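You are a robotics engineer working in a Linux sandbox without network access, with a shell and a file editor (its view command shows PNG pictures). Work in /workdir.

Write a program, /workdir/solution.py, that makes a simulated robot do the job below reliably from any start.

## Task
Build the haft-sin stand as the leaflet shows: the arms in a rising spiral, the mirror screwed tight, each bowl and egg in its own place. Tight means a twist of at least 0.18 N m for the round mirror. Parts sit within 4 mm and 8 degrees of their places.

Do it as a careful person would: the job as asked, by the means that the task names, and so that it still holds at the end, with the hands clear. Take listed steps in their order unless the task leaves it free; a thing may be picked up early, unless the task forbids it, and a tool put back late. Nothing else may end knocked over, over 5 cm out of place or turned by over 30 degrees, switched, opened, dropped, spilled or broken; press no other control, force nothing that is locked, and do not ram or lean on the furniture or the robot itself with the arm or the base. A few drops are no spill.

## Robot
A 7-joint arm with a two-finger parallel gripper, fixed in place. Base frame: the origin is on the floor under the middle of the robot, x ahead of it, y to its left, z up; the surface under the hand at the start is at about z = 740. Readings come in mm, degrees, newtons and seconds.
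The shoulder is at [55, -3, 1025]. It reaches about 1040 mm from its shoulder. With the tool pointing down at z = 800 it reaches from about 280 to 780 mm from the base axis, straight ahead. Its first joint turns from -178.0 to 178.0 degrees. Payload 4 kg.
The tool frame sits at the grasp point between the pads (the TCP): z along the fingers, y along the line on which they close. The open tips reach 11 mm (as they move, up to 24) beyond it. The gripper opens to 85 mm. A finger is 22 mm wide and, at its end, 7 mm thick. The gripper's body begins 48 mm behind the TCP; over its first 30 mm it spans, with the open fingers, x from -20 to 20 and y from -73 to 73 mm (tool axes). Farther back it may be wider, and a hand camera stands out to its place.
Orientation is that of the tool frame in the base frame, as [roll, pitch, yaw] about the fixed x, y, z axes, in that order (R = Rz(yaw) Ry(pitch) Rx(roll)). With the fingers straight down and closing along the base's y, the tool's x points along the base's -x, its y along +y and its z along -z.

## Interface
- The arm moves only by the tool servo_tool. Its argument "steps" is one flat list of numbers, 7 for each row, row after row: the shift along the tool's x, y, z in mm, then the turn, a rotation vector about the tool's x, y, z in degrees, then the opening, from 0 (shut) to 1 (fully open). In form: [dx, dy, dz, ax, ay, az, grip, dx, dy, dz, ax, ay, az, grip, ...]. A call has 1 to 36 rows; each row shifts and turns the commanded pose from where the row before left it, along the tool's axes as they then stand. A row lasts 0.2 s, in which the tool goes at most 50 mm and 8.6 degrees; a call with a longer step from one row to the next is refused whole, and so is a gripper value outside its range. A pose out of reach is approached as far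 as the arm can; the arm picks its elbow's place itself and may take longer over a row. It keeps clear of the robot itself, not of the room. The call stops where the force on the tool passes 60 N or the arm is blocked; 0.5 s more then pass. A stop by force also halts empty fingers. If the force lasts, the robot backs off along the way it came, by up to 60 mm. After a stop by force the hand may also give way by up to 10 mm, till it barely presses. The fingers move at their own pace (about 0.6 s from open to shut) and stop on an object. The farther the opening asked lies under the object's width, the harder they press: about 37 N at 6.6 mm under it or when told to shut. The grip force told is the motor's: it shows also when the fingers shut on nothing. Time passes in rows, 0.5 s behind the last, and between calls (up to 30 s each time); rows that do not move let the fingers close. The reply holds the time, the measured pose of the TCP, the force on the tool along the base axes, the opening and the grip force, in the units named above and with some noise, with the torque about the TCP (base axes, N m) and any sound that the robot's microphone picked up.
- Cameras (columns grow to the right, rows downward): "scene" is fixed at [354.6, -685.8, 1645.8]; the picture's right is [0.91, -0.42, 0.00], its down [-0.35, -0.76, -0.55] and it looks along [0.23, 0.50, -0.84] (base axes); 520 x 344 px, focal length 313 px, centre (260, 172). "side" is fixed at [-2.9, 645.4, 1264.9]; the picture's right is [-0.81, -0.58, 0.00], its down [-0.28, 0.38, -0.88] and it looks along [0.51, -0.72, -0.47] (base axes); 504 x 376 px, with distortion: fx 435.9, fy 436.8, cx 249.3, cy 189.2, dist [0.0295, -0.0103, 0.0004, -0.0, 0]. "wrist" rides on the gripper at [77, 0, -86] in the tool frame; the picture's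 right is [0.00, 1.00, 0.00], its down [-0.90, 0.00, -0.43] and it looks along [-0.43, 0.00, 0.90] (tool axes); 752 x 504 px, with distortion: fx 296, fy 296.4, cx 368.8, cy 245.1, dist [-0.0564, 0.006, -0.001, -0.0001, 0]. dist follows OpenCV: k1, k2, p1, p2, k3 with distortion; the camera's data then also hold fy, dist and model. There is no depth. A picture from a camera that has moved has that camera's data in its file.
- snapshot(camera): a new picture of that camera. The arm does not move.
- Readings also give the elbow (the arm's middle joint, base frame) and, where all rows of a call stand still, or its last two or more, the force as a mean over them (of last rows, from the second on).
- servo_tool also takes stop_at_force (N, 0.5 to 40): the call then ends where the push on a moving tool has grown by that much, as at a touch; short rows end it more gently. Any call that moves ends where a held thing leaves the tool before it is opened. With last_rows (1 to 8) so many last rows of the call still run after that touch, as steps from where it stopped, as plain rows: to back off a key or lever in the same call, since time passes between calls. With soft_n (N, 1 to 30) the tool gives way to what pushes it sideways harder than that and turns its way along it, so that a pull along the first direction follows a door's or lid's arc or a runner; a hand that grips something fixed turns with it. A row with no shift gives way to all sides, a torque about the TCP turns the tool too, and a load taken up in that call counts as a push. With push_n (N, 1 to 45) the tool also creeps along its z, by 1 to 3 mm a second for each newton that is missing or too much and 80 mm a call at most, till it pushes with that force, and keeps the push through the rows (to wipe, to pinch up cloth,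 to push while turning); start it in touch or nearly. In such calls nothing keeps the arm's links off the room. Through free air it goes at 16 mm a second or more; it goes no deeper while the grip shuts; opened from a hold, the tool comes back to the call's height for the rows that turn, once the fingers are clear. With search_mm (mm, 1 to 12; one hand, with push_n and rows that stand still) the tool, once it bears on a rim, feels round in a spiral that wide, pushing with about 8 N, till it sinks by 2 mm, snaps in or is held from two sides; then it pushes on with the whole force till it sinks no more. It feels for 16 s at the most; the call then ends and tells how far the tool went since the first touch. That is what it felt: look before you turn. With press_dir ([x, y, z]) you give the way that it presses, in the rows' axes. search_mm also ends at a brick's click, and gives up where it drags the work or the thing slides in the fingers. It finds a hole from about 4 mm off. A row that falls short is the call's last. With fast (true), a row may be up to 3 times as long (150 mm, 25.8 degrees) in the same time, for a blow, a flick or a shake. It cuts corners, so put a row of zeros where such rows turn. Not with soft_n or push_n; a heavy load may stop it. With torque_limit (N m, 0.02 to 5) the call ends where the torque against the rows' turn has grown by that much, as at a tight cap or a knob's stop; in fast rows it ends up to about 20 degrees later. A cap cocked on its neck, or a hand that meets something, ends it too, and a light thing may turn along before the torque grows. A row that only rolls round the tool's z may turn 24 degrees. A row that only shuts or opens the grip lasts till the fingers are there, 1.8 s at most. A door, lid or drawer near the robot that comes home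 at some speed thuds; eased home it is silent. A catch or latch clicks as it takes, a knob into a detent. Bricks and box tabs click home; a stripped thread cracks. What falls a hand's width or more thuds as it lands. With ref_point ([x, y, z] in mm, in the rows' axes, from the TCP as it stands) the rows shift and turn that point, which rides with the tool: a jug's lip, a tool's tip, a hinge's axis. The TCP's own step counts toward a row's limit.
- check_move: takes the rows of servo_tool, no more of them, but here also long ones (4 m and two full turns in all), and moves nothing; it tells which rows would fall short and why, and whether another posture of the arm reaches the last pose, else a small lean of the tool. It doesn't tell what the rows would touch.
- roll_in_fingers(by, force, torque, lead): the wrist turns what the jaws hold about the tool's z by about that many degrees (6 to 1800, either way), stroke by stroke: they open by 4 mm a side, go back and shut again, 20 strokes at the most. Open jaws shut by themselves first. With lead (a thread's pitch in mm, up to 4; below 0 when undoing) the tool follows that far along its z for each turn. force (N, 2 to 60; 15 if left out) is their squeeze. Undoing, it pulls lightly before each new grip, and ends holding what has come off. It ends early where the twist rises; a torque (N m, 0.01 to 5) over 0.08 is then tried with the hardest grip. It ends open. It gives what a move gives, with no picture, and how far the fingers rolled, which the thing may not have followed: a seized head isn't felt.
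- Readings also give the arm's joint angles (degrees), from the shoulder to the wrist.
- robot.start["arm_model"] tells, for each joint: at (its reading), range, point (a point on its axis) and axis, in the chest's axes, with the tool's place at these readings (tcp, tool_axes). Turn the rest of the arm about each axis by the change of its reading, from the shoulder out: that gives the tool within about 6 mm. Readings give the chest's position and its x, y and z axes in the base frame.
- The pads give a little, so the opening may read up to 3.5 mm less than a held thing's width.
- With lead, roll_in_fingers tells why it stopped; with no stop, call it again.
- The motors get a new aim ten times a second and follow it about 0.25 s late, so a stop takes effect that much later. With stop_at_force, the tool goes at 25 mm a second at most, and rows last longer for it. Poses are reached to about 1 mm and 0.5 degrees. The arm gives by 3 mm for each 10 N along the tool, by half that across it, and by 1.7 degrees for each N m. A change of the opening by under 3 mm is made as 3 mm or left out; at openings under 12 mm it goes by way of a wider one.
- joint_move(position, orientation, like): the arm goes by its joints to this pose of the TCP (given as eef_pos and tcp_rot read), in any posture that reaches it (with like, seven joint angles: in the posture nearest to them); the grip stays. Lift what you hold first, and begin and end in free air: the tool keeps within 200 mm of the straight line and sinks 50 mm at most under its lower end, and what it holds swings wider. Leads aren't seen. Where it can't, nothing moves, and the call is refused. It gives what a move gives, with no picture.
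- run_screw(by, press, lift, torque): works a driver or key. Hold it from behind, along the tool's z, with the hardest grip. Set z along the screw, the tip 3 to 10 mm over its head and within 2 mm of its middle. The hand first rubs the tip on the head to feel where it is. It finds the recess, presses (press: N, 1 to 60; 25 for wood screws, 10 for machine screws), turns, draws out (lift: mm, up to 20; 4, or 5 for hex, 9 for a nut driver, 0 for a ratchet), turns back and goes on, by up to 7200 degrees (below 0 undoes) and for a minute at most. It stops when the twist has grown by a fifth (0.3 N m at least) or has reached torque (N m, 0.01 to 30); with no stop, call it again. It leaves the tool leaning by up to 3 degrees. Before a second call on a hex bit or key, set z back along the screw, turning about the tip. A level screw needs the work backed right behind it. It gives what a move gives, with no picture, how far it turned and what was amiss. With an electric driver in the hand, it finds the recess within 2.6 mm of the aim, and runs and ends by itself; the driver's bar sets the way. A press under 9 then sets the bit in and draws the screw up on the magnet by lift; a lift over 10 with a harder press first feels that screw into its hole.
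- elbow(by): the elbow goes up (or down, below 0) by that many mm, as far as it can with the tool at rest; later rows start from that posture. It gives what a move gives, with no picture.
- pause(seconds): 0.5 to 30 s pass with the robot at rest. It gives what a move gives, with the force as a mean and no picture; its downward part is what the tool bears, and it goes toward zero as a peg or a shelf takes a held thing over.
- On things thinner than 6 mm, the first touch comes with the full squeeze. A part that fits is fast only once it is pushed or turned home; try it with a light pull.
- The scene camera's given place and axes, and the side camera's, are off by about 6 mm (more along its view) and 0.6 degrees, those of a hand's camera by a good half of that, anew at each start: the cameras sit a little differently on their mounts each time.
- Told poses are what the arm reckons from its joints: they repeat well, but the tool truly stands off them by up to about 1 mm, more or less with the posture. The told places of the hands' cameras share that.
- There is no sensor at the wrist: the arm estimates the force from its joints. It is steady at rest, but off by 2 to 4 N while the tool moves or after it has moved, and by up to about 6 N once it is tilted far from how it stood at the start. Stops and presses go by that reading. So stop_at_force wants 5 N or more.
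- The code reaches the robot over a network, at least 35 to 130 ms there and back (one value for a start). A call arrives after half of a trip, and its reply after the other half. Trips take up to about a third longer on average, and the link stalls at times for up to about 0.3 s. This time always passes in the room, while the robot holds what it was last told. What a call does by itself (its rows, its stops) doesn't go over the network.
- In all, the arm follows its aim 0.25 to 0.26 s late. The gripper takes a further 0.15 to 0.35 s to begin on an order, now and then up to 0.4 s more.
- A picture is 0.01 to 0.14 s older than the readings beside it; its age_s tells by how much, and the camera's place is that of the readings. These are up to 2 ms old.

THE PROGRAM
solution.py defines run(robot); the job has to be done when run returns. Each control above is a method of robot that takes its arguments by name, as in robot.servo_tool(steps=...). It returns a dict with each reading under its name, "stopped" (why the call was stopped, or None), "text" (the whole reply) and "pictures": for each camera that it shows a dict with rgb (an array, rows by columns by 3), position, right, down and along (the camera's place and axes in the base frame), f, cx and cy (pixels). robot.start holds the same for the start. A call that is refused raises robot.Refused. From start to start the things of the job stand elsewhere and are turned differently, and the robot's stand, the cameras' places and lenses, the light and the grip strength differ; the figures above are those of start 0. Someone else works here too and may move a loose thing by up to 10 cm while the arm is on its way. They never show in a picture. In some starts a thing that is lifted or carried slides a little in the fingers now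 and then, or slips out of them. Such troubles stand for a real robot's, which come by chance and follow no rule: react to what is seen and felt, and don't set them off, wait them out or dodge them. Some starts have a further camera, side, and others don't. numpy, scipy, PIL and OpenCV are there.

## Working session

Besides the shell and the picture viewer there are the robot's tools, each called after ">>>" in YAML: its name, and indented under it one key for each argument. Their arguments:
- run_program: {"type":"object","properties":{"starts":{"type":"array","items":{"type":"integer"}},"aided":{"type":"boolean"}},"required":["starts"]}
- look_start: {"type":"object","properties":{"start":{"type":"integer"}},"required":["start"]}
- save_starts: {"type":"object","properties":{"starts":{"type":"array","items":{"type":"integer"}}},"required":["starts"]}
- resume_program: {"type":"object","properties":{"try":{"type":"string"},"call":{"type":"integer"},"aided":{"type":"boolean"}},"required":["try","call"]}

Start 0 reads:
time_s: 0.0
eef_pos: [290.3, -356.5, 1029.6]
tcp_rot: [-180.0, 0.0, 180.0]
ft_force: [0.0, 0.0, 0.0]
ft_torque: [0.0, 0.0, 0.0]
grip_width: 85.2
grasp_force: 0.1
joint angles: [-57.3, 16.9, 0.0, 89.4, 0.0, 73.7, -122.7]
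elbow: [122.0, -105.9, 1427.0]
chest position: [-0.0, 0.0, 1024.8]
chest axes: [[1.0, -0.0004, 0.0], [0.0004, 1.0, 0.0], [0.0, 0.0, 1.0]]
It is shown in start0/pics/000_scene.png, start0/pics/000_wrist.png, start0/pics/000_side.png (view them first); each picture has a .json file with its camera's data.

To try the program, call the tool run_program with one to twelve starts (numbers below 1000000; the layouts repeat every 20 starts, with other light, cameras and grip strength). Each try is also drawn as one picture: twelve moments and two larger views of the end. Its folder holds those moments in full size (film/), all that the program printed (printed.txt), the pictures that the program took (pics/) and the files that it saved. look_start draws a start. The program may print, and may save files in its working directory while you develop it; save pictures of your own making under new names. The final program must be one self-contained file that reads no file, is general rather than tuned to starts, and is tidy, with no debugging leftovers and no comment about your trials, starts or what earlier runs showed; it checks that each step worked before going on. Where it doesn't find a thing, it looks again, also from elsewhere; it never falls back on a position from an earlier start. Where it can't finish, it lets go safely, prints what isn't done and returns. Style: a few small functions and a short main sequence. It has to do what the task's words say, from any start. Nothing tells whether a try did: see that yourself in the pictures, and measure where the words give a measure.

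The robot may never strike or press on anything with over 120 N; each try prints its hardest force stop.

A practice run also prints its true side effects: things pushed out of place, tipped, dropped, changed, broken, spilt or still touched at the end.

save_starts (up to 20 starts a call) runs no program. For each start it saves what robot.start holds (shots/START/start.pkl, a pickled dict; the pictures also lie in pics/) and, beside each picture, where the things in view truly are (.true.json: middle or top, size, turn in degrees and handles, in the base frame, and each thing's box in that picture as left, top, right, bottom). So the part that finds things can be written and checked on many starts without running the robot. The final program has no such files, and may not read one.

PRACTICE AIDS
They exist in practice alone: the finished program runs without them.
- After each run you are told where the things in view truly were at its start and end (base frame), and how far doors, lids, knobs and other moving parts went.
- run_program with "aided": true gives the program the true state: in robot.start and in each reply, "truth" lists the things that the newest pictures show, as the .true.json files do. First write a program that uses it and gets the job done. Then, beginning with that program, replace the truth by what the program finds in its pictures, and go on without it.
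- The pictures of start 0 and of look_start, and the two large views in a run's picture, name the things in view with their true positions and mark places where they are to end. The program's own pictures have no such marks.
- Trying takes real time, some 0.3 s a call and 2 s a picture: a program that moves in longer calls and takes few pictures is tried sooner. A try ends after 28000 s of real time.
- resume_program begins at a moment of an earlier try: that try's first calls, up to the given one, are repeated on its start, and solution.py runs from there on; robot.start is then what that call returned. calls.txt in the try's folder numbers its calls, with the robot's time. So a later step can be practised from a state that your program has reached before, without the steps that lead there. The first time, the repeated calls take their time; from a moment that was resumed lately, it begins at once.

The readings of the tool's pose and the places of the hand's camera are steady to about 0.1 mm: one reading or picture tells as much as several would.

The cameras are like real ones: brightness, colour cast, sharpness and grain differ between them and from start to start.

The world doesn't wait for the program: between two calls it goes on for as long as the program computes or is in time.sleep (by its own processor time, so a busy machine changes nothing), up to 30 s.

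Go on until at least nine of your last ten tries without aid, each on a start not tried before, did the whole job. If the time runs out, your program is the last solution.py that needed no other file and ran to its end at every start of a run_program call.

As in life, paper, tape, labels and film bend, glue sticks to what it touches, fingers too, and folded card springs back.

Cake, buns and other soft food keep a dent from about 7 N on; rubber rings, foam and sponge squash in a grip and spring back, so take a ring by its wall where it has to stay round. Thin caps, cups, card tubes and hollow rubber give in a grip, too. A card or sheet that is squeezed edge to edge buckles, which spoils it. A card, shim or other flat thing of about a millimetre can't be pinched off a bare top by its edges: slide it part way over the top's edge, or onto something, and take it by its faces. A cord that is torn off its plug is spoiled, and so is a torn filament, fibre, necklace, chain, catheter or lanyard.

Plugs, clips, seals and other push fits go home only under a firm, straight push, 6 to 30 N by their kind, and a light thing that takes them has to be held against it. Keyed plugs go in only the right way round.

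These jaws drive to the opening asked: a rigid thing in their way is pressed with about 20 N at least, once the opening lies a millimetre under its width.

```bash
cd /workdir; ls -laR . | head -50; cat start0/pics/*.json
```

```text
.:
total 16
drwxr-xr-x  4 agent agent 4096 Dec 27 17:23 .
drwxr-xr-x 22 root  root  4096 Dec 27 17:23 ..
drwxr-xr-x  2 agent agent 4096 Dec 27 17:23 pics
drwxr-xr-x  3 agent agent 4096 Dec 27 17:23 start0

./pics:
total 8
drwxr-xr-x 2 agent agent 4096 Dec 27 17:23 .
drwxr-xr-x 4 agent agent 4096 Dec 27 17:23 ..

./start0:
total 12
drwxr-xr-x 3 agent agent 4096 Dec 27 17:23 .
drwxr-xr-x 4 agent agent 4096 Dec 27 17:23 ..
drwxr-xr-x 2 agent agent 4096 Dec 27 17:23 pics

./start0/pics:
total 1204
drwxr-xr-x 2 agent agent   4096 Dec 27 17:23 .
drwxr-xr-x 3 agent agent   4096 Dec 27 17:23 ..
-rw-r--r-- 1 agent agent    196 Jan  1  1970 000_scene.json
-rw-r--r-- 1 agent agent 352314 Jan  1  1970 000_scene.png
-rw-r--r-- 1 agent agent    270 Jan  1  1970 000_side.json
-rw-r--r-- 1 agent agent 312609 Jan  1  1970 000_side.png
-rw-r--r-- 1 agent agent    269 Jan  1  1970 000_wrist.json
-rw-r--r-- 1 agent agent 539536 Jan  1  1970 000_wrist.png
{"position": [354.6, -685.8, 1645.8], "right": [0.9081, -0.4188, 0.0], "down": [-0.3502, -0.7592, -0.5487], "along": [0.2298, 0.4982, -0.836], "f": 313.1, "cx": 260.0, "cy": 172.0, "age_s": 0.101}{"position": [-2.9, 645.4, 1264.9], "right": [-0.8123, -0.5832, 0.0], "down": [-0.2756, 0.3839, -0.8813], "along": [0.514, -0.7159, -0.4726], "f": 435.9, "cx": 249.3, "cy": 189.2, "fy": 436.8, "dist": [0.0295, -0.0103, 0.0004, -0.0, 0], "model": "radial", "age_s": 0.12}{"position": [213.8, -356.8, 1115.6], "right": [-0.0, 1.0, -0.0003], "down": [0.9023, 0.0002, 0.431], "along": [0.431, -0.0003, -0.9023], "f": 296.0, "cx":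 368.8, "cy": 245.1, "fy": 296.4, "dist": [-0.0564, 0.006, -0.001, -0.0001, 0], "model": "radial", "age_s": 0.033}
```

View /workdir/start0/pics/000_scene.png

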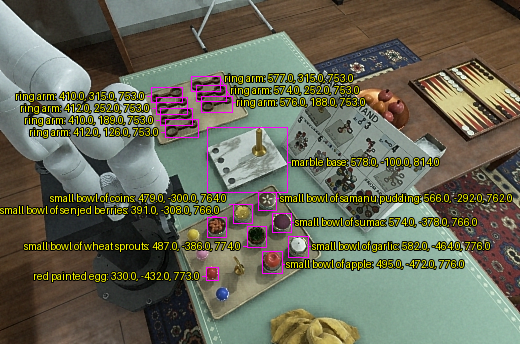

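View /workdir/start0/pics/000_wrist.png

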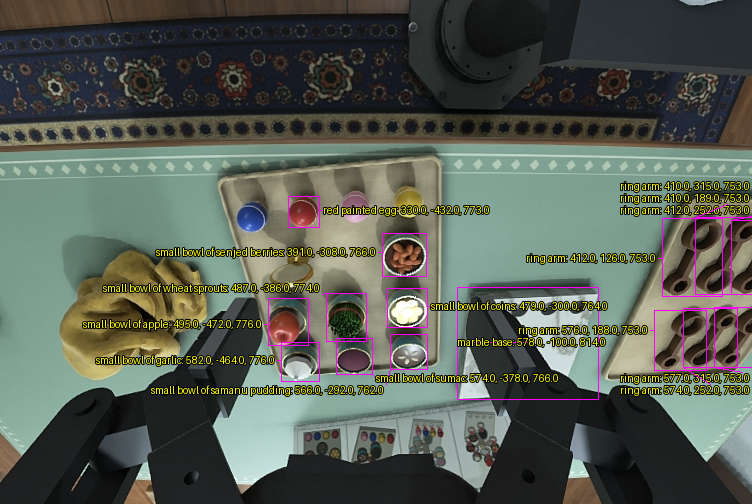

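View /workdir/start0/pics/000_side.png

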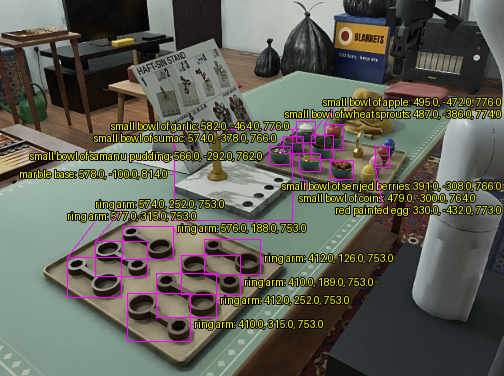

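>>> save_starts:
  starts: [0,1,2,3,4,5,6,7,8,9,10,11,12,13,14,15,16,17,18,19]

```text
shots/0: start.pkl, pics/000_scene.true.json, pics/000_wrist.true.json, pics/000_side.true.json
shots/1: start.pkl, pics/000_scene.true.json, pics/000_wrist.true.json, pics/000_side.true.json
shots/2: start.pkl, pics/000_scene.true.json, pics/000_wrist.true.json, pics/000_side.true.json
shots/3: start.pkl, pics/000_scene.true.json, pics/000_wrist.true.json, pics/000_side.true.json
shots/4: start.pkl, pics/000_scene.true.json, pics/000_wrist.true.json, pics/000_side.true.json
shots/5: start.pkl, pics/000_scene.true.json, pics/000_wrist.true.json, pics/000_side.true.json
shots/6: start.pkl, pics/000_scene.true.json, pics/000_wrist.true.json, pics/000_side.true.json
shots/7: start.pkl, pics/000_scene.true.json, pics/000_wrist.true.json, pics/000_side.true.json
shots/8: start.pkl, pics/000_scene.true.json, pics/000_wrist.true.json, pics/000_side.true.json
shots/9: start.pkl, pics/000_scene.true.json, pics/000_wrist.true.json, pics/000_side.true.json
shots/10: start.pkl, pics/000_scene.true.json, pics/000_wrist.true.json, pics/000_side.true.json
shots/11: start.pkl, pics/000_scene.true.json, pics/000_wrist.true.json, pics/000_side.true.json
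shots/12: start.pkl, pics/000_scene.true.json, pics/000_wrist.true.json, pics/000_side.true.json
shots/13: start.pkl, pics/000_scene.true.json, pics/000_wrist.true.json, pics/000_side.true.json
shots/14: start.pkl, pics/000_scene.true.json, pics/000_wrist.true.json, pics/000_side.true.json
shots/15: start.pkl, pics/000_scene.true.json, pics/000_wrist.true.json, pics/000_side.true.json
shots/16: start.pkl, pics/000_scene.true.json, pics/000_wrist.true.json, pics/000_side.true.json
shots/17: start.pkl, pics/000_scene.true.json, pics/000_wrist.true.json, pics/000_side.true.json
shots/18: start.pkl, pics/000_scene.true.json, pics/000_wrist.true.json, pics/000_side.true.json
shots/19: start.pkl, pics/000_scene.true.json, pics/000_wrist.true.json, pics/000_side.true.json
```

>>> look_start:
  start: 1

```text
time_s: 0.0
eef_pos: [542.0, 37.0, 1005.7]
tcp_rot: [-180.0, 0.0, 180.0]
ft_force: [0.0, 0.0, 0.0]
ft_torque: [0.0, 0.0, 0.0]
grip_width: 85.1
grasp_force: 0.1
joint angles: [-25.9, 35.1, -53.2, 79.5, 28.0, 79.0, 152.6]
elbow: [269.9, -110.9, 1372.0]
chest position: [0.2, -0.1, 1024.8]
chest axes: [[1.0, 0.0002, 0.0], [-0.0002, 1.0, 0.0], [0.0, 0.0, 1.0]]
pictures: runs/002_start1/pics/000_scene.png, runs/002_start1/pics/000_wrist.png, runs/002_start1/pics/000_side.png
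```

```bash
cd /workdir; ls -R shots/0; for c in scene wrist side; do echo == $c; cat shots/0/pics/000_$c.true.json; echo; done; python3 -c "
import pickle
s=pickle.load(open('shots/0/start.pkl','rb'))
for k,v in s.items():
    if k!='pictures': print(k,':',v)
print({c:{k:(v if k!='rgb' else v.shape) for k,v in p.items()} for c,p in s['pictures'].items()})
"; nproc; free -g; python3 -V; pip list 2>/dev/null
```

```text
shots/0:
pics
start.pkl

shots/0/pics:
000_scene.json
000_scene.png
000_scene.true.json
000_side.json
000_side.png
000_side.true.json
000_wrist.json
000_wrist.png
000_wrist.true.json
== scene
{"time_s": 0.0, "things": [{"name": "marble base", "centre": [578.0, -100.0, 814.0], "size": [190.0, 220.0, 147.0], "yaw": -88.0, "tilt": 0, "foot_top_z": [740.0, 887.0], "box": [207, 127, 287, 192]}, {"name": "ring arm", "centre": [412.0, 252.0, 753.0], "size": [124.0, 47.0, 14.0], "yaw": 180.0, "tilt": 0, "foot_top_z": [746.0, 760.0], "box": [156, 97, 187, 114]}, {"name": "ring arm", "centre": [410.0, 189.0, 753.0], "size": [124.0, 47.0, 14.0], "yaw": 0.0, "tilt": 0, "foot_top_z": [746.0, 760.0], "box": [160, 108, 192, 125]}, {"name": "ring arm", "centre": [412.0, 126.0, 753.0], "size": [124.0, 47.0, 14.0], "yaw": 180.0, "tilt": 0, "foot_top_z": [746.0, 760.0], "box": [165, 119, 198, 137]}, {"name": "ring arm", "centre": [410.0, 315.0, 753.0], "size": [124.0, 47.0, 14.0], "yaw": 0.0, "tilt": 0, "foot_top_z": [746.0, 760.0], "box": [151, 87, 182, 102]}, {"name": "ring arm", "centre": [577.0, 315.0, 753.0], "size": [124.0, 47.0, 14.0], "yaw": 180.0, "tilt": 0, "foot_top_z": [746.0, 760.0], "box": [191, 76, 220, 91]}, {"name": "ring arm", "centre": [574.0, 252.0, 753.0], "size": [124.0, 47.0, 14.0], "yaw": 0.0, "tilt": 0, "foot_top_z": [746.0, 760.0], "box": [196, 85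, 226, 101]}, {"name": "ring arm", "centre": [576.0, 188.0, 753.0], "size": [124.0, 47.0, 14.0], "yaw": 180.0, "tilt": 0, "foot_top_z": [746.0, 760.0], "box": [201, 96, 232, 112]}, {"name": "small bowl of garlic", "centre": [582.0, -464.0, 776.0], "size": [56.0, 56.0, 60.0], "yaw": -85.0, "tilt": 0, "foot_top_z": [746.0, 806.0], "box": [288, 236, 308, 257]}, {"name": "small bowl of wheat sprouts", "centre": [487.0, -386.0, 774.0], "size": [56.0, 56.0, 57.0], "yaw": -85.0, "tilt": 0, "foot_top_z": [746.0, 803.0], "box": [247, 226, 266, 247]}, {"name": "small bowl of samanu pudding", "centre": [566.0, -292.0, 762.0], "size": [56.0, 56.0, 33.0], "yaw": -85.0, "tilt": 0, "foot_top_z": [746.0, 779.0], "box": [258, 192, 276, 210]}, {"name": "small bowl of senjed berries", "centre": [391.0, -308.0, 766.0], "size": [56.0, 56.0, 41.0], "yaw": -85.0, "tilt": 0, "foot_top_z": [746.0, 787.0], "box": [207, 217, 226, 237]}, {"name": "small bowl of apple", "centre": [495.0, -472.0, 776.0], "size": [56.0, 56.0, 61.0], "yaw": -85.0, "tilt": 0, "foot_top_z": [746.0, 807.0], "box": [262, 251, 282, 273]}, {"name": "small bowl of sumac", "centre": [574.0, -378.0, 766.0], "size": [56.0, 56.0, 40.0], "yaw": -85.0, "tilt": 0, "foot_top_z": [746.0, 786.0], "box": [272, 213, 291, 232]}, {"name": "small bowl of coins", "centre": [479.0, -300.0, 764.0], "size": [56.0, 56.0, 36.0], "yaw": -85.0, "tilt": 0, "foot_top_z": [746.0, 782.0], "box": [233, 204, 252, 223]}, {"name": "red painted egg", "centre": [330.0, -432.0, 773.0], "size": [35.0, 35.0, 54.0], "yaw": -85.0, "tilt": 0, "foot_top_z": [746.0, 800.0], "box": [206, 267, 218, 280]}]}
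== wrist
{"time_s": 0.0, "things": [{"name": "marble base", "centre": [578.0, -100.0, 814.0], "size": [190.0, 220.0, 147.0], "yaw": -88.0, "tilt": 0, "foot_top_z": [740.0, 887.0], "box": [457, 287, 598, 399]}, {"name": "ring arm", "centre": [412.0, 252.0, 753.0], "size": [124.0, 47.0, 14.0], "yaw": 180.0, "tilt": 0, "foot_top_z": [746.0, 760.0], "box": [731, 220, 771, 294]}, {"name": "ring arm", "centre": [410.0, 189.0, 753.0], "size": [124.0, 47.0, 14.0], "yaw": 0.0, "tilt": 0, "foot_top_z": [746.0, 760.0], "box": [695, 217, 759, 294]}, {"name": "ring arm", "centre": [412.0, 126.0, 753.0], "size": [124.0, 47.0, 14.0], "yaw": 180.0, "tilt": 0, "foot_top_z": [746.0, 760.0], "box": [662, 218, 722, 296]}, {"name": "ring arm", "centre": [410.0, 315.0, 753.0], "size": [124.0, 47.0, 14.0], "yaw": 0.0, "tilt": 0, "foot_top_z": [746.0, 760.0], "box": [763, 269, 771, 289]}, {"name": "ring arm", "centre": [577.0, 315.0, 753.0], "size": [124.0, 47.0, 14.0], "yaw": 180.0, "tilt": 0, "foot_top_z": [746.0, 760.0], "box": [714, 307, 770, 367]}, {"name": "ring arm", "centre": [574.0, 252.0, 753.0], "size": [124.0, 47.0, 14.0], "yaw": 0.0, "tilt": 0, "foot_top_z": [746.0, 760.0], "box": [683, 308, 737, 367]}, {"name": "ring arm", "centre": [576.0, 188.0, 753.0], "size": [124.0, 47.0, 14.0], "yaw": 180.0, "tilt": 0, "foot_top_z": [746.0, 760.0], "box": [654, 310, 706, 370]}, {"name": "small bowl of garlic", "centre": [582.0, -464.0, 776.0], "size": [56.0, 56.0, 60.0], "yaw": -85.0, "tilt": 0, "foot_top_z": [746.0, 806.0], "box": [281, 342, 319, 381]}, {"name": "small bowl of wheat sprouts", "centre": [487.0, -386.0, 774.0], "size": [56.0, 56.0, 57.0], "yaw": -85.0, "tilt": 0, "foot_top_z": [746.0, 803.0], "box": [326, 293, 366, 341]}, {"name": "small bowl of samanu pudding", "centre": [566.0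, -292.0, 762.0], "size": [56.0, 56.0, 33.0], "yaw": -85.0, "tilt": 0, "foot_top_z": [746.0, 779.0], "box": [390, 334, 427, 369]}, {"name": "small bowl of senjed berries", "centre": [391.0, -308.0, 766.0], "size": [56.0, 56.0, 41.0], "yaw": -85.0, "tilt": 0, "foot_top_z": [746.0, 787.0], "box": [382, 233, 426, 276]}, {"name": "small bowl of apple", "centre": [495.0, -472.0, 776.0], "size": [56.0, 56.0, 61.0], "yaw": -85.0, "tilt": 0, "foot_top_z": [746.0, 807.0], "box": [268, 298, 308, 345]}, {"name": "small bowl of sumac", "centre": [574.0, -378.0, 766.0], "size": [56.0, 56.0, 40.0], "yaw": -85.0, "tilt": 0, "foot_top_z": [746.0, 786.0], "box": [336, 338, 372, 374]}, {"name": "small bowl of coins", "centre": [479.0, -300.0, 764.0], "size": [56.0, 56.0, 36.0], "yaw": -85.0, "tilt": 0, "foot_top_z": [746.0, 782.0], "box": [387, 288, 427, 327]}, {"name": "red painted egg", "centre": [330.0, -432.0, 773.0], "size": [35.0, 35.0, 54.0], "yaw": -85.0, "tilt": 0, "foot_top_z": [746.0, 800.0], "box": [288, 196, 319, 227]}]}
== side
{"time_s": 0.0, "things": [{"name": "marble base", "centre": [578.0, -100.0, 814.0], "size": [190.0, 220.0, 147.0], "yaw": -88.0, "tilt": 0, "foot_top_z": [740.0, 887.0], "box": [174, 129, 292, 220]}, {"name": "ring arm", "centre": [412.0, 252.0, 753.0], "size": [124.0, 47.0, 14.0], "yaw": 180.0, "tilt": 0, "foot_top_z": [746.0, 760.0], "box": [156, 273, 216, 317]}, {"name": "ring arm", "centre": [410.0, 189.0, 753.0], "size": [124.0, 47.0, 14.0], "yaw": 0.0, "tilt": 0, "foot_top_z": [746.0, 760.0], "box": [181, 255, 240, 294]}, {"name": "ring arm", "centre": [412.0, 126.0, 753.0], "size": [124.0, 47.0, 14.0], "yaw": 180.0, "tilt": 0, "foot_top_z": [746.0, 760.0], "box": [204, 239, 260, 274]}, {"name": "ring arm", "centre": [410.0, 315.0, 753.0], "size":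 [124.0, 47.0, 14.0], "yaw": 0.0, "tilt": 0, "foot_top_z": [746.0, 760.0], "box": [127, 293, 190, 341]}, {"name": "ring arm", "centre": [577.0, 315.0, 753.0], "size": [124.0, 47.0, 14.0], "yaw": 180.0, "tilt": 0, "foot_top_z": [746.0, 760.0], "box": [67, 257, 121, 297]}, {"name": "ring arm", "centre": [574.0, 252.0, 753.0], "size": [124.0, 47.0, 14.0], "yaw": 0.0, "tilt": 0, "foot_top_z": [746.0, 760.0], "box": [95, 241, 147, 276]}, {"name": "ring arm", "centre": [576.0, 188.0, 753.0], "size": [124.0, 47.0, 14.0], "yaw": 180.0, "tilt": 0, "foot_top_z": [746.0, 760.0], "box": [122, 226, 173, 259]}, {"name": "small bowl of garlic", "centre": [582.0, -464.0, 776.0], "size": [56.0, 56.0, 60.0], "yaw": -85.0, "tilt": 0, "foot_top_z": [746.0, 806.0], "box": [296, 121, 315, 142]}, {"name": "small bowl of wheat sprouts", "centre": [487.0, -386.0, 774.0], "size": [56.0, 56.0, 57.0], "yaw": -85.0, "tilt": 0, "foot_top_z": [746.0, 803.0], "box": [311, 135, 333, 159]}, {"name": "small bowl of samanu pudding", "centre": [566.0, -292.0, 762.0], "size": [56.0, 56.0, 33.0], "yaw": -85.0, "tilt": 0, "foot_top_z": [746.0, 779.0], "box": [269, 146, 290, 164]}, {"name": "small bowl of senjed berries", "centre": [391.0, -308.0, 766.0], "size": [56.0, 56.0, 41.0], "yaw": -85.0, "tilt": 0, "foot_top_z": [746.0, 787.0], "box": [330, 160, 353, 179]}, {"name": "small bowl of apple", "centre": [495.0, -472.0, 776.0], "size": [56.0, 56.0, 61.0], "yaw": -85.0, "tilt": 0, "foot_top_z": [746.0, 807.0], "box": [324, 124, 343, 149]}, {"name": "small bowl of sumac", "centre": [574.0, -378.0, 766.0], "size": [56.0, 56.0, 40.0], "yaw": -85.0, "tilt": 0, "foot_top_z": [746.0, 786.0], "box": [283, 136, 303, 153]}, {"name": "small bowl of coins", "centre": [479.0, -300.0, 764.0], "size": [56.0, 56.0, 36.0], "yaw":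 -85.0, "tilt": 0, "foot_top_z": [746.0, 782.0], "box": [299, 153, 320, 171]}, {"name": "red painted egg", "centre": [330.0, -432.0, 773.0], "size": [35.0, 35.0, 54.0], "yaw": -85.0, "tilt": 0, "foot_top_z": [746.0, 800.0], "box": [375, 146, 389, 167]}]}
stopped : None
text : time_s: 0.0
eef_pos: [290.3, -356.5, 1029.6]
tcp_rot: [-180.0, 0.0, 180.0]
ft_force: [0.0, 0.0, 0.0]
ft_torque: [0.0, 0.0, 0.0]
grip_width: 85.2
grasp_force: 0.1
joint angles: [-57.3, 16.9, 0.0, 89.4, 0.0, 73.7, -122.7]
elbow: [122.0, -105.9, 1427.0]
chest position: [-0.0, 0.0, 1024.8]
chest axes: [[1.0, -0.0004, 0.0], [0.0004, 1.0, 0.0], [0.0, 0.0, 1.0]]
time_s : 0.0
eef_pos : [290.3, -356.5, 1029.6]
tcp_rot : [-180.0, 0.0, 180.0]
ft_force : [0.0, 0.0, 0.0]
ft_torque : [0.0, 0.0, 0.0]
grip_width : 85.2
grasp_force : 0.1
joint angles : [-57.3, 16.9, 0.0, 89.4, 0.0, 73.7, -122.7]
elbow : [122.0, -105.9, 1427.0]
chest position : [-0.0, 0.0, 1024.8]
chest axes : [[1.0, -0.0004, 0.0], [0.0004, 1.0, 0.0], [0.0, 0.0, 1.0]]
arm_model : {'at': [-57.25, 16.94, 0.05, 89.35, -0.04, 73.7, -122.67], 'range': [[-175.0, 175.0], [-126.0, 126.0], [-175.0, 175.0], [2.0, 145.0], [-175.0, 175.0], [-117.0, 117.0], [-175.0, 175.0]], 'point': [[60.0, 0.0, -128.4], [55.5, -2.9, 0.0], [83.3, -57.9, 201.2], [121.8, -106.0, 402.5], [235.2, -270.9, 344.0], [290.3, -356.4, 314.3], [290.5, -356.3, 146.8]], 'axis': [[0.0, 0.0, 1.0], [0.8411, 0.5409, 0.0], [-0.1576, 0.2451, -0.9566], [0.8415, 0.5402, -0.0002], [-0.5185, 0.8077, 0.2806], [0.8416, 0.5401, 0.0003], [-0.0003, -0.0002, 1.0]], 'slides': [False, False, False, False, False, False, False], 'tcp': [290.5, -356.3, 4.8], 'tool_axes': [[-1.0, -0.0003, -0.0003], [-0.0003, 1.0, 0.0002], [0.0003, 0.0002, -1.0]]}
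{'scene': {'position': array([ 354.6, -685.8, 1645.8]), 'right': array([ 0.9081, -0.4188,  0.    ]), 'down': array([-0.3502, -0.7592, -0.5487]), 'along': array([ 0.2298,  0.4982, -0.836 ]), 'f': 313.1, 'cx': 260.0, 'cy': 172.0, 'age_s': 0.101, 'rgb': (344, 520, 3)}, 'wrist': {'position': array([ 213.8, -356.8, 1115.6]), 'right': array([-0.e+00,  1.e+00, -3.e-04]), 'down': array([9.023e-01, 2.000e-04, 4.310e-01]), 'along': array([ 4.310e-01, -3.000e-04, -9.023e-01]), 'f': 296.0, 'cx': 368.8, 'cy': 245.1, 'fy': 296.4, 'dist': array([-0.0564,  0.006 , -0.001 , -0.0001,  0.    ]), 'model': 'radial', 'age_s': 0.033, 'rgb': (504, 752, 3)}, 'side': {'position': array([  -2.9,  645.4, 1264.9]), 'right': array([-0.8123, -0.5832,  0.    ]), 'down': array([-0.2756,  0.3839, -0.8813]), 'along': array([ 0.514 , -0.7159, -0.4726]), 'f': 435.9, 'cx': 249.3, 'cy': 189.2, 'fy': 436.8, 'dist': array([ 0.0295, -0.0103,  0.0004, -0.    ,  0.    ]), 'model': 'radial', 'age_s': 0.12, 'rgb': (376, 504, 3)}}
2
               total        used        free      shared  buff/cache   available
Mem:               3           0           3           0           0           3
Swap:              0           0           0
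Python 3.13.15
```

View /workdir/runs/002_start1/pics/000_scene.png

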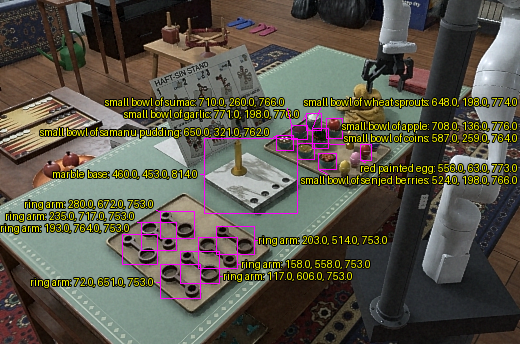

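View /workdir/runs/002_start1/pics/000_wrist.png

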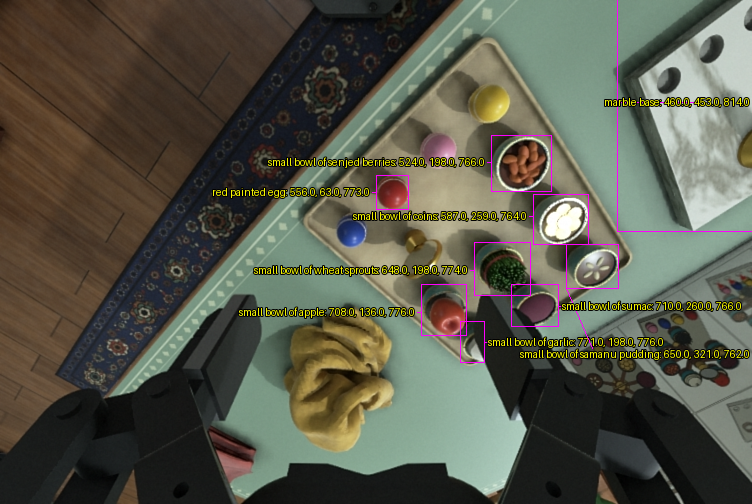

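```bash
cd /workdir; mkdir -p dev; cat > dev/mont.py <<'E'
import pickle, numpy as np, cv2, json
from PIL import Image
for cam,cols in (('scene',4),('wrist',3)):
    ims=[]
    for i in range(20):
        s=pickle.load(open(f'shots/{i}/start.pkl','rb'))
        im=s['pictures'][cam]['rgb'].copy()
        cv2.putText(im,str(i),(5,25),0,0.9,(255,255,0),2)
        ims.append(im)
        if cam=='scene':
            p=s['pictures']
            print(i,s['eef_pos'],s['tcp_rot'],s['joint angles'],s['chest position'],{c:(p[c]['rgb'].shape[:2],p[c]['f'],np.round(p[c]['position']).tolist()) for c in p})
    while len(ims)%cols: ims.append(ims[0]*0)
    h=max(i.shape[0] for i in ims);w=max(i.shape[1] for i in ims)
    ims=[np.pad(i,((0,h-i.shape[0]),(0,w-i.shape[1]),(0,0))) for i in ims]
    M=np.vstack([np.hstack(ims[r:r+cols]) for r in range(0,len(ims),cols)])
    Image.fromarray(M).save(f'dev/m_{cam}.png')
for i in range(20):
    T={}
    for c in ('scene','wrist','side'):
        try:
            for t in json.load(open(f'shots/{i}/pics/000_{c}.true.json'))['things']:
                T[(t['name'],tuple(t['centre']))]=t
        except FileNotFoundError: pass
    print(i,len(T),[(t['name'],t['centre'],t['size'],t['yaw']) for t in T.values() if 'base' in t['name']], sorted(set(k[0] for k in T)) if i<3 else '')
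E
python3 dev/mont.py
```

```text
0 [290.3, -356.5, 1029.6] [-180.0, 0.0, 180.0] [-57.3, 16.9, 0.0, 89.4, 0.0, 73.7, -122.7] [-0.0, 0.0, 1024.8] {'scene': ((344, 520), 313.1, [355.0, -686.0, 1646.0]), 'wrist': ((504, 752), 296.0, [214.0, -357.0, 1116.0]), 'side': ((376, 504), 435.9, [-3.0, 645.0, 1265.0])}
1 [542.0, 37.0, 1005.7] [-180.0, 0.0, 180.0] [-25.9, 35.1, -53.2, 79.5, 28.0, 79.0, 152.6] [0.2, -0.1, 1024.8] {'scene': ((344, 520), 472.6, [-708.0, 522.0, 1638.0]), 'wrist': ((504, 752), 296.0, [465.0, 36.0, 1092.0]), 'side': ((376, 504), 452.4, [-372.0, 916.0, 1197.0])}
2 [457.1, 53.8, 1038.9] [179.9, 0.0, -179.9] [-36.1, 25.0, -64.1, 90.9, 22.7, 78.4, 149.7] [0.0, 0.0, 1024.9] {'scene': ((344, 520), 311.9, [-311.0, 540.0, 1620.0]), 'wrist': ((504, 752), 296.0, [380.0, 54.0, 1125.0]), 'side': ((376, 504), 384.4, [450.0, -447.0, 1270.0])}
3 [453.4, -71.3, 1042.5] [179.8, 0.0, 179.7] [15.0, 14.1, 32.9, 92.8, -8.0, 75.5, -161.1] [-0.1, 0.1, 1024.9] {'scene': ((344, 520), 389.1, [33.0, 807.0, 1415.0]), 'wrist': ((504, 752), 296.0, [376.0, -71.0, 1128.0]), 'side': ((376, 504), 423.5, [244.0, -749.0, 1268.0])}
4 [312.4, -371.1, 1024.0] [180.0, 0.0, 180.0] [-55.5, 20.3, 0.6, 85.5, -0.2, 74.1, -123.9] [-0.1, -0.1, 1024.6] {'scene': ((344, 520), 384.3, [-74.0, 608.0, 1422.0]), 'wrist': ((504, 752), 296.0, [235.0, -371.0, 1110.0]), 'side': ((376, 504), 496.3, [135.0, -1003.0, 1126.0])}
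5 [267.8, 450.7, 997.7] [180.0, 0.0, -180.0] [65.3, 27.6, 0.3, 79.1, -0.2, 73.3, 115.1] [-0.0, 0.1, 1024.9] {'scene': ((344, 520), 472.6, [1089.0, -796.0, 1808.0]), 'wrist': ((504, 752), 296.0, [190.0, 451.0, 1084.0]), 'side': ((376, 504), 466.9, [-567.0, 679.0, 1087.0])}
6 [452.9, 27.8, 1069.7] [-180.0, 0.0, -180.0] [129.1, -39.5, 83.1, 90.6, 39.2, 93.9, 135.3] [-0.1, -0.1, 1024.9] {'scene': ((344, 520), 315.7, [-268.0, 655.0, 1602.0]), 'wrist': ((504, 752), 296.0, [376.0, 27.0, 1156.0]), 'side': ((376, 504), 503.0, [-1155.0, 945.0, 1495.0])}
7 [163.1, 429.9, 1082.0] [-179.9, 0.0, -180.0] [77.5, 17.9, 1.6, 78.2, -0.5, 84.0, 104.2] [-0.0, -0.0, 1024.9] {'scene': ((344, 520), 472.6, [690.0, -314.0, 1948.0]), 'wrist': ((504, 752), 296.0, [87.0, 431.0, 1168.0]), 'side': ((376, 504), 434.2, [795.0, -405.0, 1146.0])}
8 [459.7, 10.3, 1056.2] [-180.0, 0.0, -180.0] [-47.1, 43.7, -95.8, 88.4, 43.7, 95.1, 134.0] [-0.0, 0.1, 1024.9] {'scene': ((344, 520), 295.3, [-199.0, 686.0, 1672.0]), 'wrist': ((504, 752), 296.0, [383.0, 10.0, 1142.0]), 'side': ((376, 504), 456.3, [-549.0, 735.0, 1094.0])}
9 [431.0, 282.8, 1014.8] [180.0, 0.0, 180.0] [26.5, 24.1, -16.2, 82.7, 6.8, 74.2, 136.7] [0.1, 0.0, 1024.7] {'scene': ((344, 520), 408.7, [12.0, -516.0, 1623.0]), 'wrist': ((504, 752), 296.0, [354.0, 283.0, 1101.0]), 'side': ((376, 504), 503.0, [-72.0, -804.0, 1072.0])}
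10 [528.9, -123.2, 988.0] [-180.0, 0.0, -180.0] [11.4, 30.2, 42.6, 83.8, -20.8, 74.0, -146.9] [0.1, 0.2, 1024.9] {'scene': ((344, 520), 331.9, [187.0, -574.0, 1679.0]), 'wrist': ((504, 752), 296.0, [452.0, -123.0, 1074.0]), 'side': ((376, 504), 430.8, [1.0, 755.0, 1277.0])}
11 [512.0, -182.5, 1040.8] [180.0, 0.0, -179.9] [-0.6, 27.0, 35.3, 76.1, -15.3, 81.6, -144.8] [0.0, -0.1, 1024.7] {'scene': ((344, 520), 472.6, [-61.0, 914.0, 1793.0]), 'wrist': ((504, 752), 296.0, [435.0, -182.0, 1127.0]), 'side': ((376, 504), 401.9, [-209.0, 705.0, 1129.0])}
12 [455.2, 65.7, 1047.1] [180.0, 0.0, -180.0] [-34.4, 24.7, -64.4, 89.8, 22.5, 79.8, 148.0] [-0.0, 0.1, 1024.8] {'scene': ((344, 520), 401.3, [-113.0, -633.0, 1408.0]), 'wrist': ((504, 752), 296.0, [379.0, 66.0, 1133.0]), 'side': ((376, 504), 458.0, [-9.0, 769.0, 1218.0])}
13 [393.9, -234.7, 992.6] [180.0, 0.0, 180.0] [-19.6, 16.8, 20.6, 97.7, -6.3, 66.7, -138.1] [0.1, -0.1, 1024.7] {'scene': ((344, 520), 333.5, [38.0, 710.0, 1561.0]), 'wrist': ((504, 752), 296.0, [317.0, -234.0, 1079.0]), 'side': ((376, 504), 446.4, [34.0, -727.0, 1312.0])}
14 [153.8, 407.3, 1070.7] [-180.0, 0.1, -180.0] [77.5, 14.8, 0.8, 84.6, -0.1, 80.6, 103.3] [-0.0, -0.0, 1024.9] {'scene': ((344, 520), 380.1, [812.0, -418.0, 1407.0]), 'wrist': ((504, 752), 296.0, [77.0, 407.0, 1156.0]), 'side': ((376, 504), 472.1, [-510.0, 711.0, 1181.0])}
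15 [440.0, -46.0, 1072.7] [180.0, 0.1, 179.9] [116.0, -38.4, 81.5, 92.1, 38.0, 93.5, 146.0] [-0.0, 0.0, 1024.7] {'scene': ((344, 520), 472.6, [871.0, -557.0, 1687.0]), 'wrist': ((504, 752), 296.0, [362.0, -46.0, 1159.0]), 'side': ((376, 504), 422.3, [-522.0, 460.0, 1252.0])}
16 [496.3, 94.8, 1014.1] [180.0, 0.0, 180.0] [-19.5, 28.1, -49.4, 86.0, 21.7, 75.8, 148.1] [0.1, 0.3, 1024.8] {'scene': ((344, 520), 336.7, [-315.0, 578.0, 1583.0]), 'wrist': ((504, 752), 296.0, [419.0, 95.0, 1100.0]), 'side': ((376, 504), 503.0, [807.0, -1131.0, 1531.0])}
17 [236.6, 346.9, 1056.8] [180.0, 0.0, 180.0] [62.0, 11.4, -1.0, 91.6, 0.2, 76.9, 116.9] [-0.0, 0.0, 1024.9] {'scene': ((344, 520), 462.7, [696.0, -566.0, 1871.0]), 'wrist': ((504, 752), 296.0, [160.0, 347.0, 1143.0]), 'side': ((376, 504), 457.5, [-382.0, 964.0, 1200.0])}
18 [427.1, 73.7, 1085.9] [180.0, 0.1, -180.0] [-42.5, 28.2, -84.1, 88.2, 28.1, 88.8, 138.6] [-0.1, 0.1, 1024.7] {'scene': ((344, 520), 472.6, [-170.0, 1084.0, 2183.0]), 'wrist': ((504, 752), 296.0, [350.0, 73.0, 1171.0]), 'side': ((376, 504), 487.6, [204.0, 1005.0, 1103.0])}
19 [289.5, -312.5, 990.8] [-180.0, 0.0, 180.0] [-53.6, 14.1, 0.4, 100.8, -0.1, 65.1, -125.9] [0.1, 0.1, 1024.7] {'scene': ((344, 520), 325.4, [324.0, 672.0, 1626.0]), 'wrist': ((504, 752), 296.0, [213.0, -312.0, 1077.0]), 'side': ((376, 504), 499.1, [-202.0, -693.0, 1157.0])}
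0 16 [('marble base', [578.0, -100.0, 814.0], [190.0, 220.0, 147.0], -88.0)] ['marble base', 'red painted egg', 'ring arm', 'small bowl of apple', 'small bowl of coins', 'small bowl of garlic', 'small bowl of samanu pudding', 'small bowl of senjed berries', 'small bowl of sumac', 'small bowl of wheat sprouts']
1 16 [('marble base', [460.0, 453.0, 814.0], [190.0, 220.0, 147.0], -49.0)] ['marble base', 'red painted egg', 'ring arm', 'small bowl of apple', 'small bowl of coins', 'small bowl of garlic', 'small bowl of samanu pudding', 'small bowl of senjed berries', 'small bowl of sumac', 'small bowl of wheat sprouts']
2 16 [('marble base', [381.0, 480.0, 814.0], [190.0, 220.0, 147.0], -69.0)] ['marble base', 'red painted egg', 'ring arm', 'small bowl of apple', 'small bowl of coins', 'small bowl of garlic', 'small bowl of samanu pudding', 'small bowl of senjed berries', 'small bowl of sumac', 'small bowl of wheat sprouts']
3 16 [('marble base', [569.0, 92.0, 814.0], [190.0, 220.0, 147.0], -88.0)] 
4 16 [('marble base', [558.0, -91.0, 814.0], [190.0, 220.0, 147.0], -100.0)] 
5 16 [('marble base', [435.0, 533.0, 814.0], [190.0, 220.0, 147.0], -51.0)] 
6 16 [('marble base', [420.0, 443.0, 814.0], [190.0, 220.0, 147.0], -41.0)] 
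7 16 [('marble base', [423.0, 468.0, 814.0], [190.0, 220.0, 147.0], -34.0)] 
8 16 [('marble base', [425.0, 512.0, 814.0], [190.0, 220.0, 147.0], -47.0)] 
9 16 [('marble base', [540.0, 21.0, 814.0], [190.0, 220.0, 147.0], -101.0)] 
10 16 [('marble base', [527.0, -11.0, 814.0], [190.0, 220.0, 147.0], -101.0)] 
11 16 [('marble base', [630.0, 99.0, 814.0], [190.0, 220.0, 147.0], -71.0)] 
12 16 [('marble base', [569.0, -64.0, 814.0], [190.0, 220.0, 147.0], -95.0)] 
13 16 [('marble base', [550.0, 86.0, 814.0], [190.0, 220.0, 147.0], -75.0)] 
14 16 [('marble base', [457.0, 439.0, 814.0], [190.0, 220.0, 147.0], -57.0)] 
15 16 [('marble base', [421.0, 427.0, 814.0], [190.0, 220.0, 147.0], -49.0)] 
16 16 [('marble base', [442.0, 496.0, 814.0], [190.0, 220.0, 147.0], -35.0)] 
17 16 [('marble base', [484.0, 389.0, 814.0], [190.0, 220.0, 147.0], -38.0)] 
18 16 [('marble base', [546.0, 70.0, 814.0], [190.0, 220.0, 147.0], -97.0)] 
19 16 [('marble base', [542.0, 17.0, 814.0], [190.0, 220.0, 147.0], -83.0)] 
```

View /workdir/dev/m_scene.png

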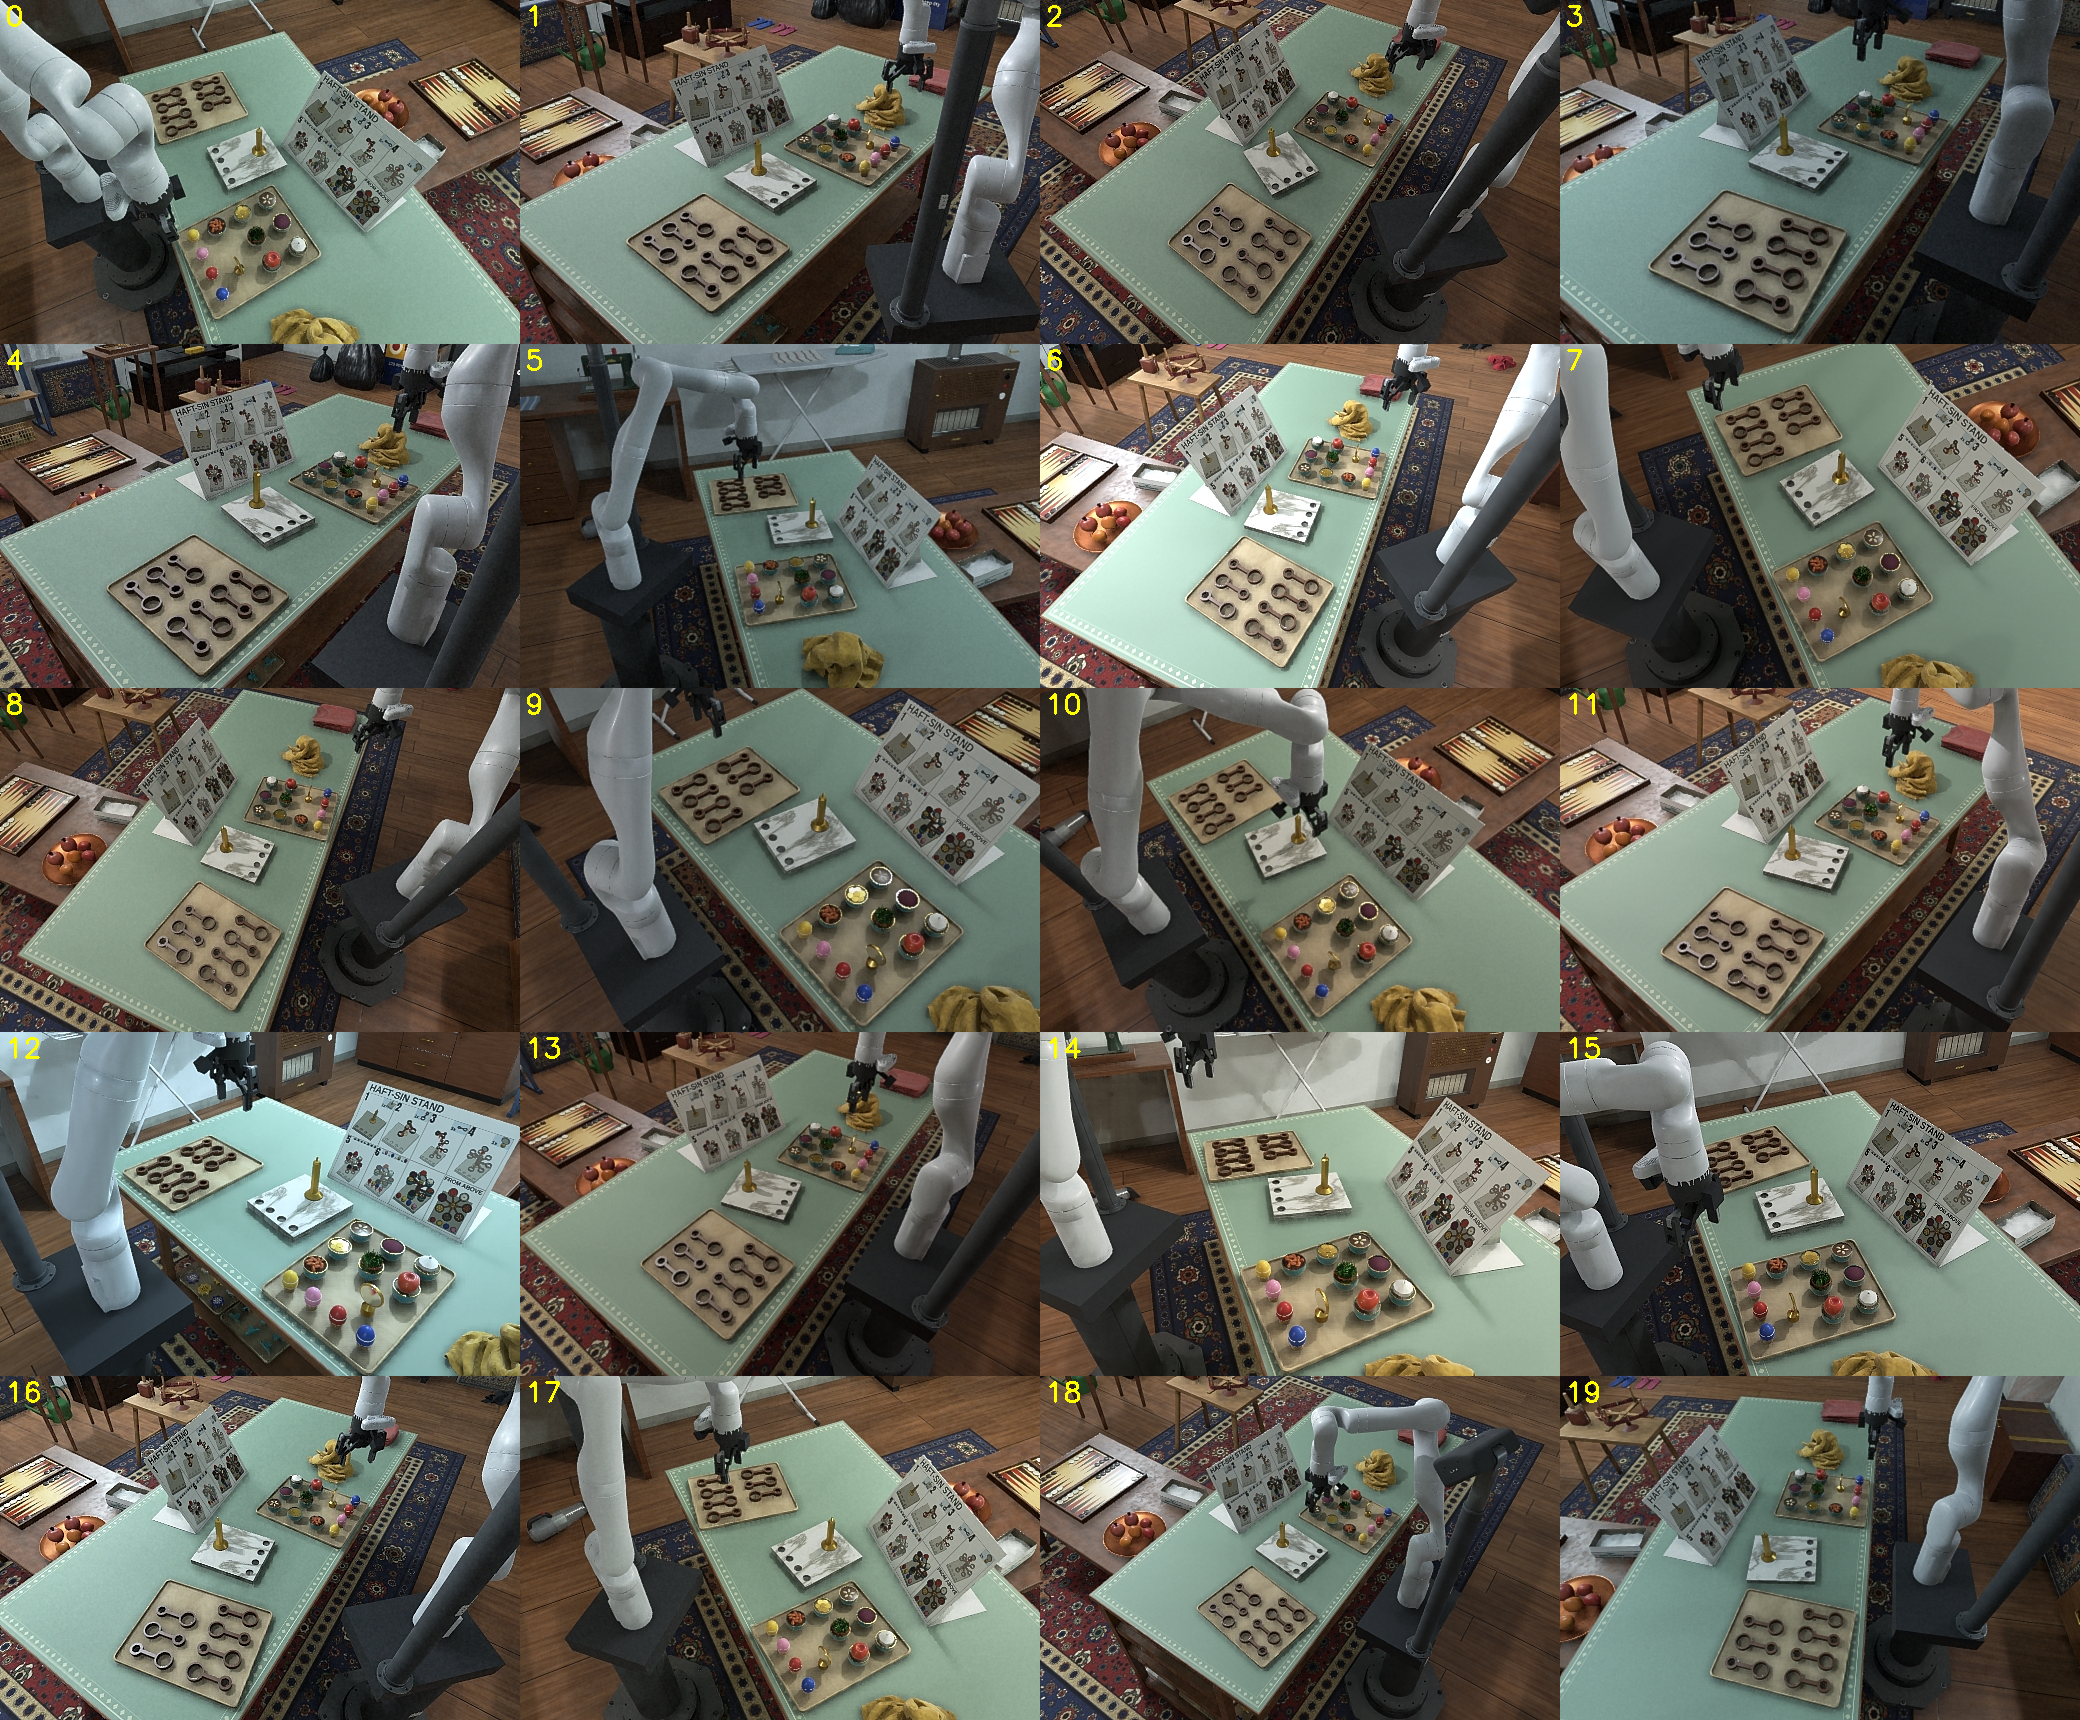

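```bash
cd /workdir; cat > dev/geo.py <<'E'
import pickle, numpy as np, cv2, json
from PIL import Image
def load(i): return pickle.load(open(f'/workdir/shots/{i}/start.pkl','rb'))
def K(c): return np.array([[c['f'],0,c['cx']],[0,c.get('fy',c['f']),c['cy']],[0,0,1.]])
def D(c): return np.array(c.get('dist',[0,0,0,0,0]),float)
def Rc(c): return np.array([c['right'],c['down'],c['along']],float)
def ray(c,uv):
    uv=np.array(uv,float).reshape(-1,1,2)
    n=cv2.undistortPointsIter(uv,K(c),D(c),None,None,(3,50,1e-9)).reshape(-1,2) if hasattr(cv2,'undistortPointsIter') else cv2.undistortPoints(uv,K(c),D(c)).reshape(-1,2)
    return np.c_[n,np.ones(len(n))]@Rc(c)
def onz(c,uv,z):
    d=ray(c,uv);p=np.array(c['position'],float)
    return p+d*((z-p[2])/d[:,2:3])
def proj(c,P):
    P=np.array(P,float).reshape(-1,3)
    q=(P-np.array(c['position']))@Rc(c).T
    return cv2.projectPoints(q,np.zeros(3),np.zeros(3),K(c),D(c))[0].reshape(-1,2)
def tri(cs,uvs):
    A=np.zeros((3,3));b=np.zeros(3)
    for c,uv in zip(cs,uvs):
        d=ray(c,uv)[0];d/=np.linalg.norm(d);M=np.eye(3)-np.outer(d,d);A+=M;b+=M@np.array(c['position'])
    return np.linalg.solve(A,b)
def pic(path):
    c=json.load(open(path.replace('.png','.json')));c['rgb']=np.array(Image.open(path).convert('RGB'));return c
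E
python3 -c "
import sys;sys.path.insert(0,'dev')
from geo import *
print(cv2.__version__,np.__version__)
import scipy;print(scipy.__version__)
s=load(0);c=s['pictures']['scene']
print(onz(c,[[286,141],[364,231]],740))
print(tri([c,s['pictures']['side']],[[322,70],[124,63]]),tri([c,s['pictures']['side']],[[443,153],[213,39]]))
im=np.hstack([cv2.resize(c['rgb'],None,fx=2,fy=2,interpolation=cv2.INTER_CUBIC),cv2.resize(s['pictures']['side']['rgb'],None,fx=2,fy=2,interpolation=cv2.INTER_CUBIC)[:688]])
Image.fromarray(im).save('dev/a.png')
"
```

```text
4.12.0 2.3.5
1.16.1
[[ 748.4544305   -61.68288578  740.        ]
 [ 803.39954633 -477.49774189  740.        ]]
[ 858.81260082  -50.52969447 1027.19200062] [ 940.8844961  -462.17496563 1033.55313597]
```

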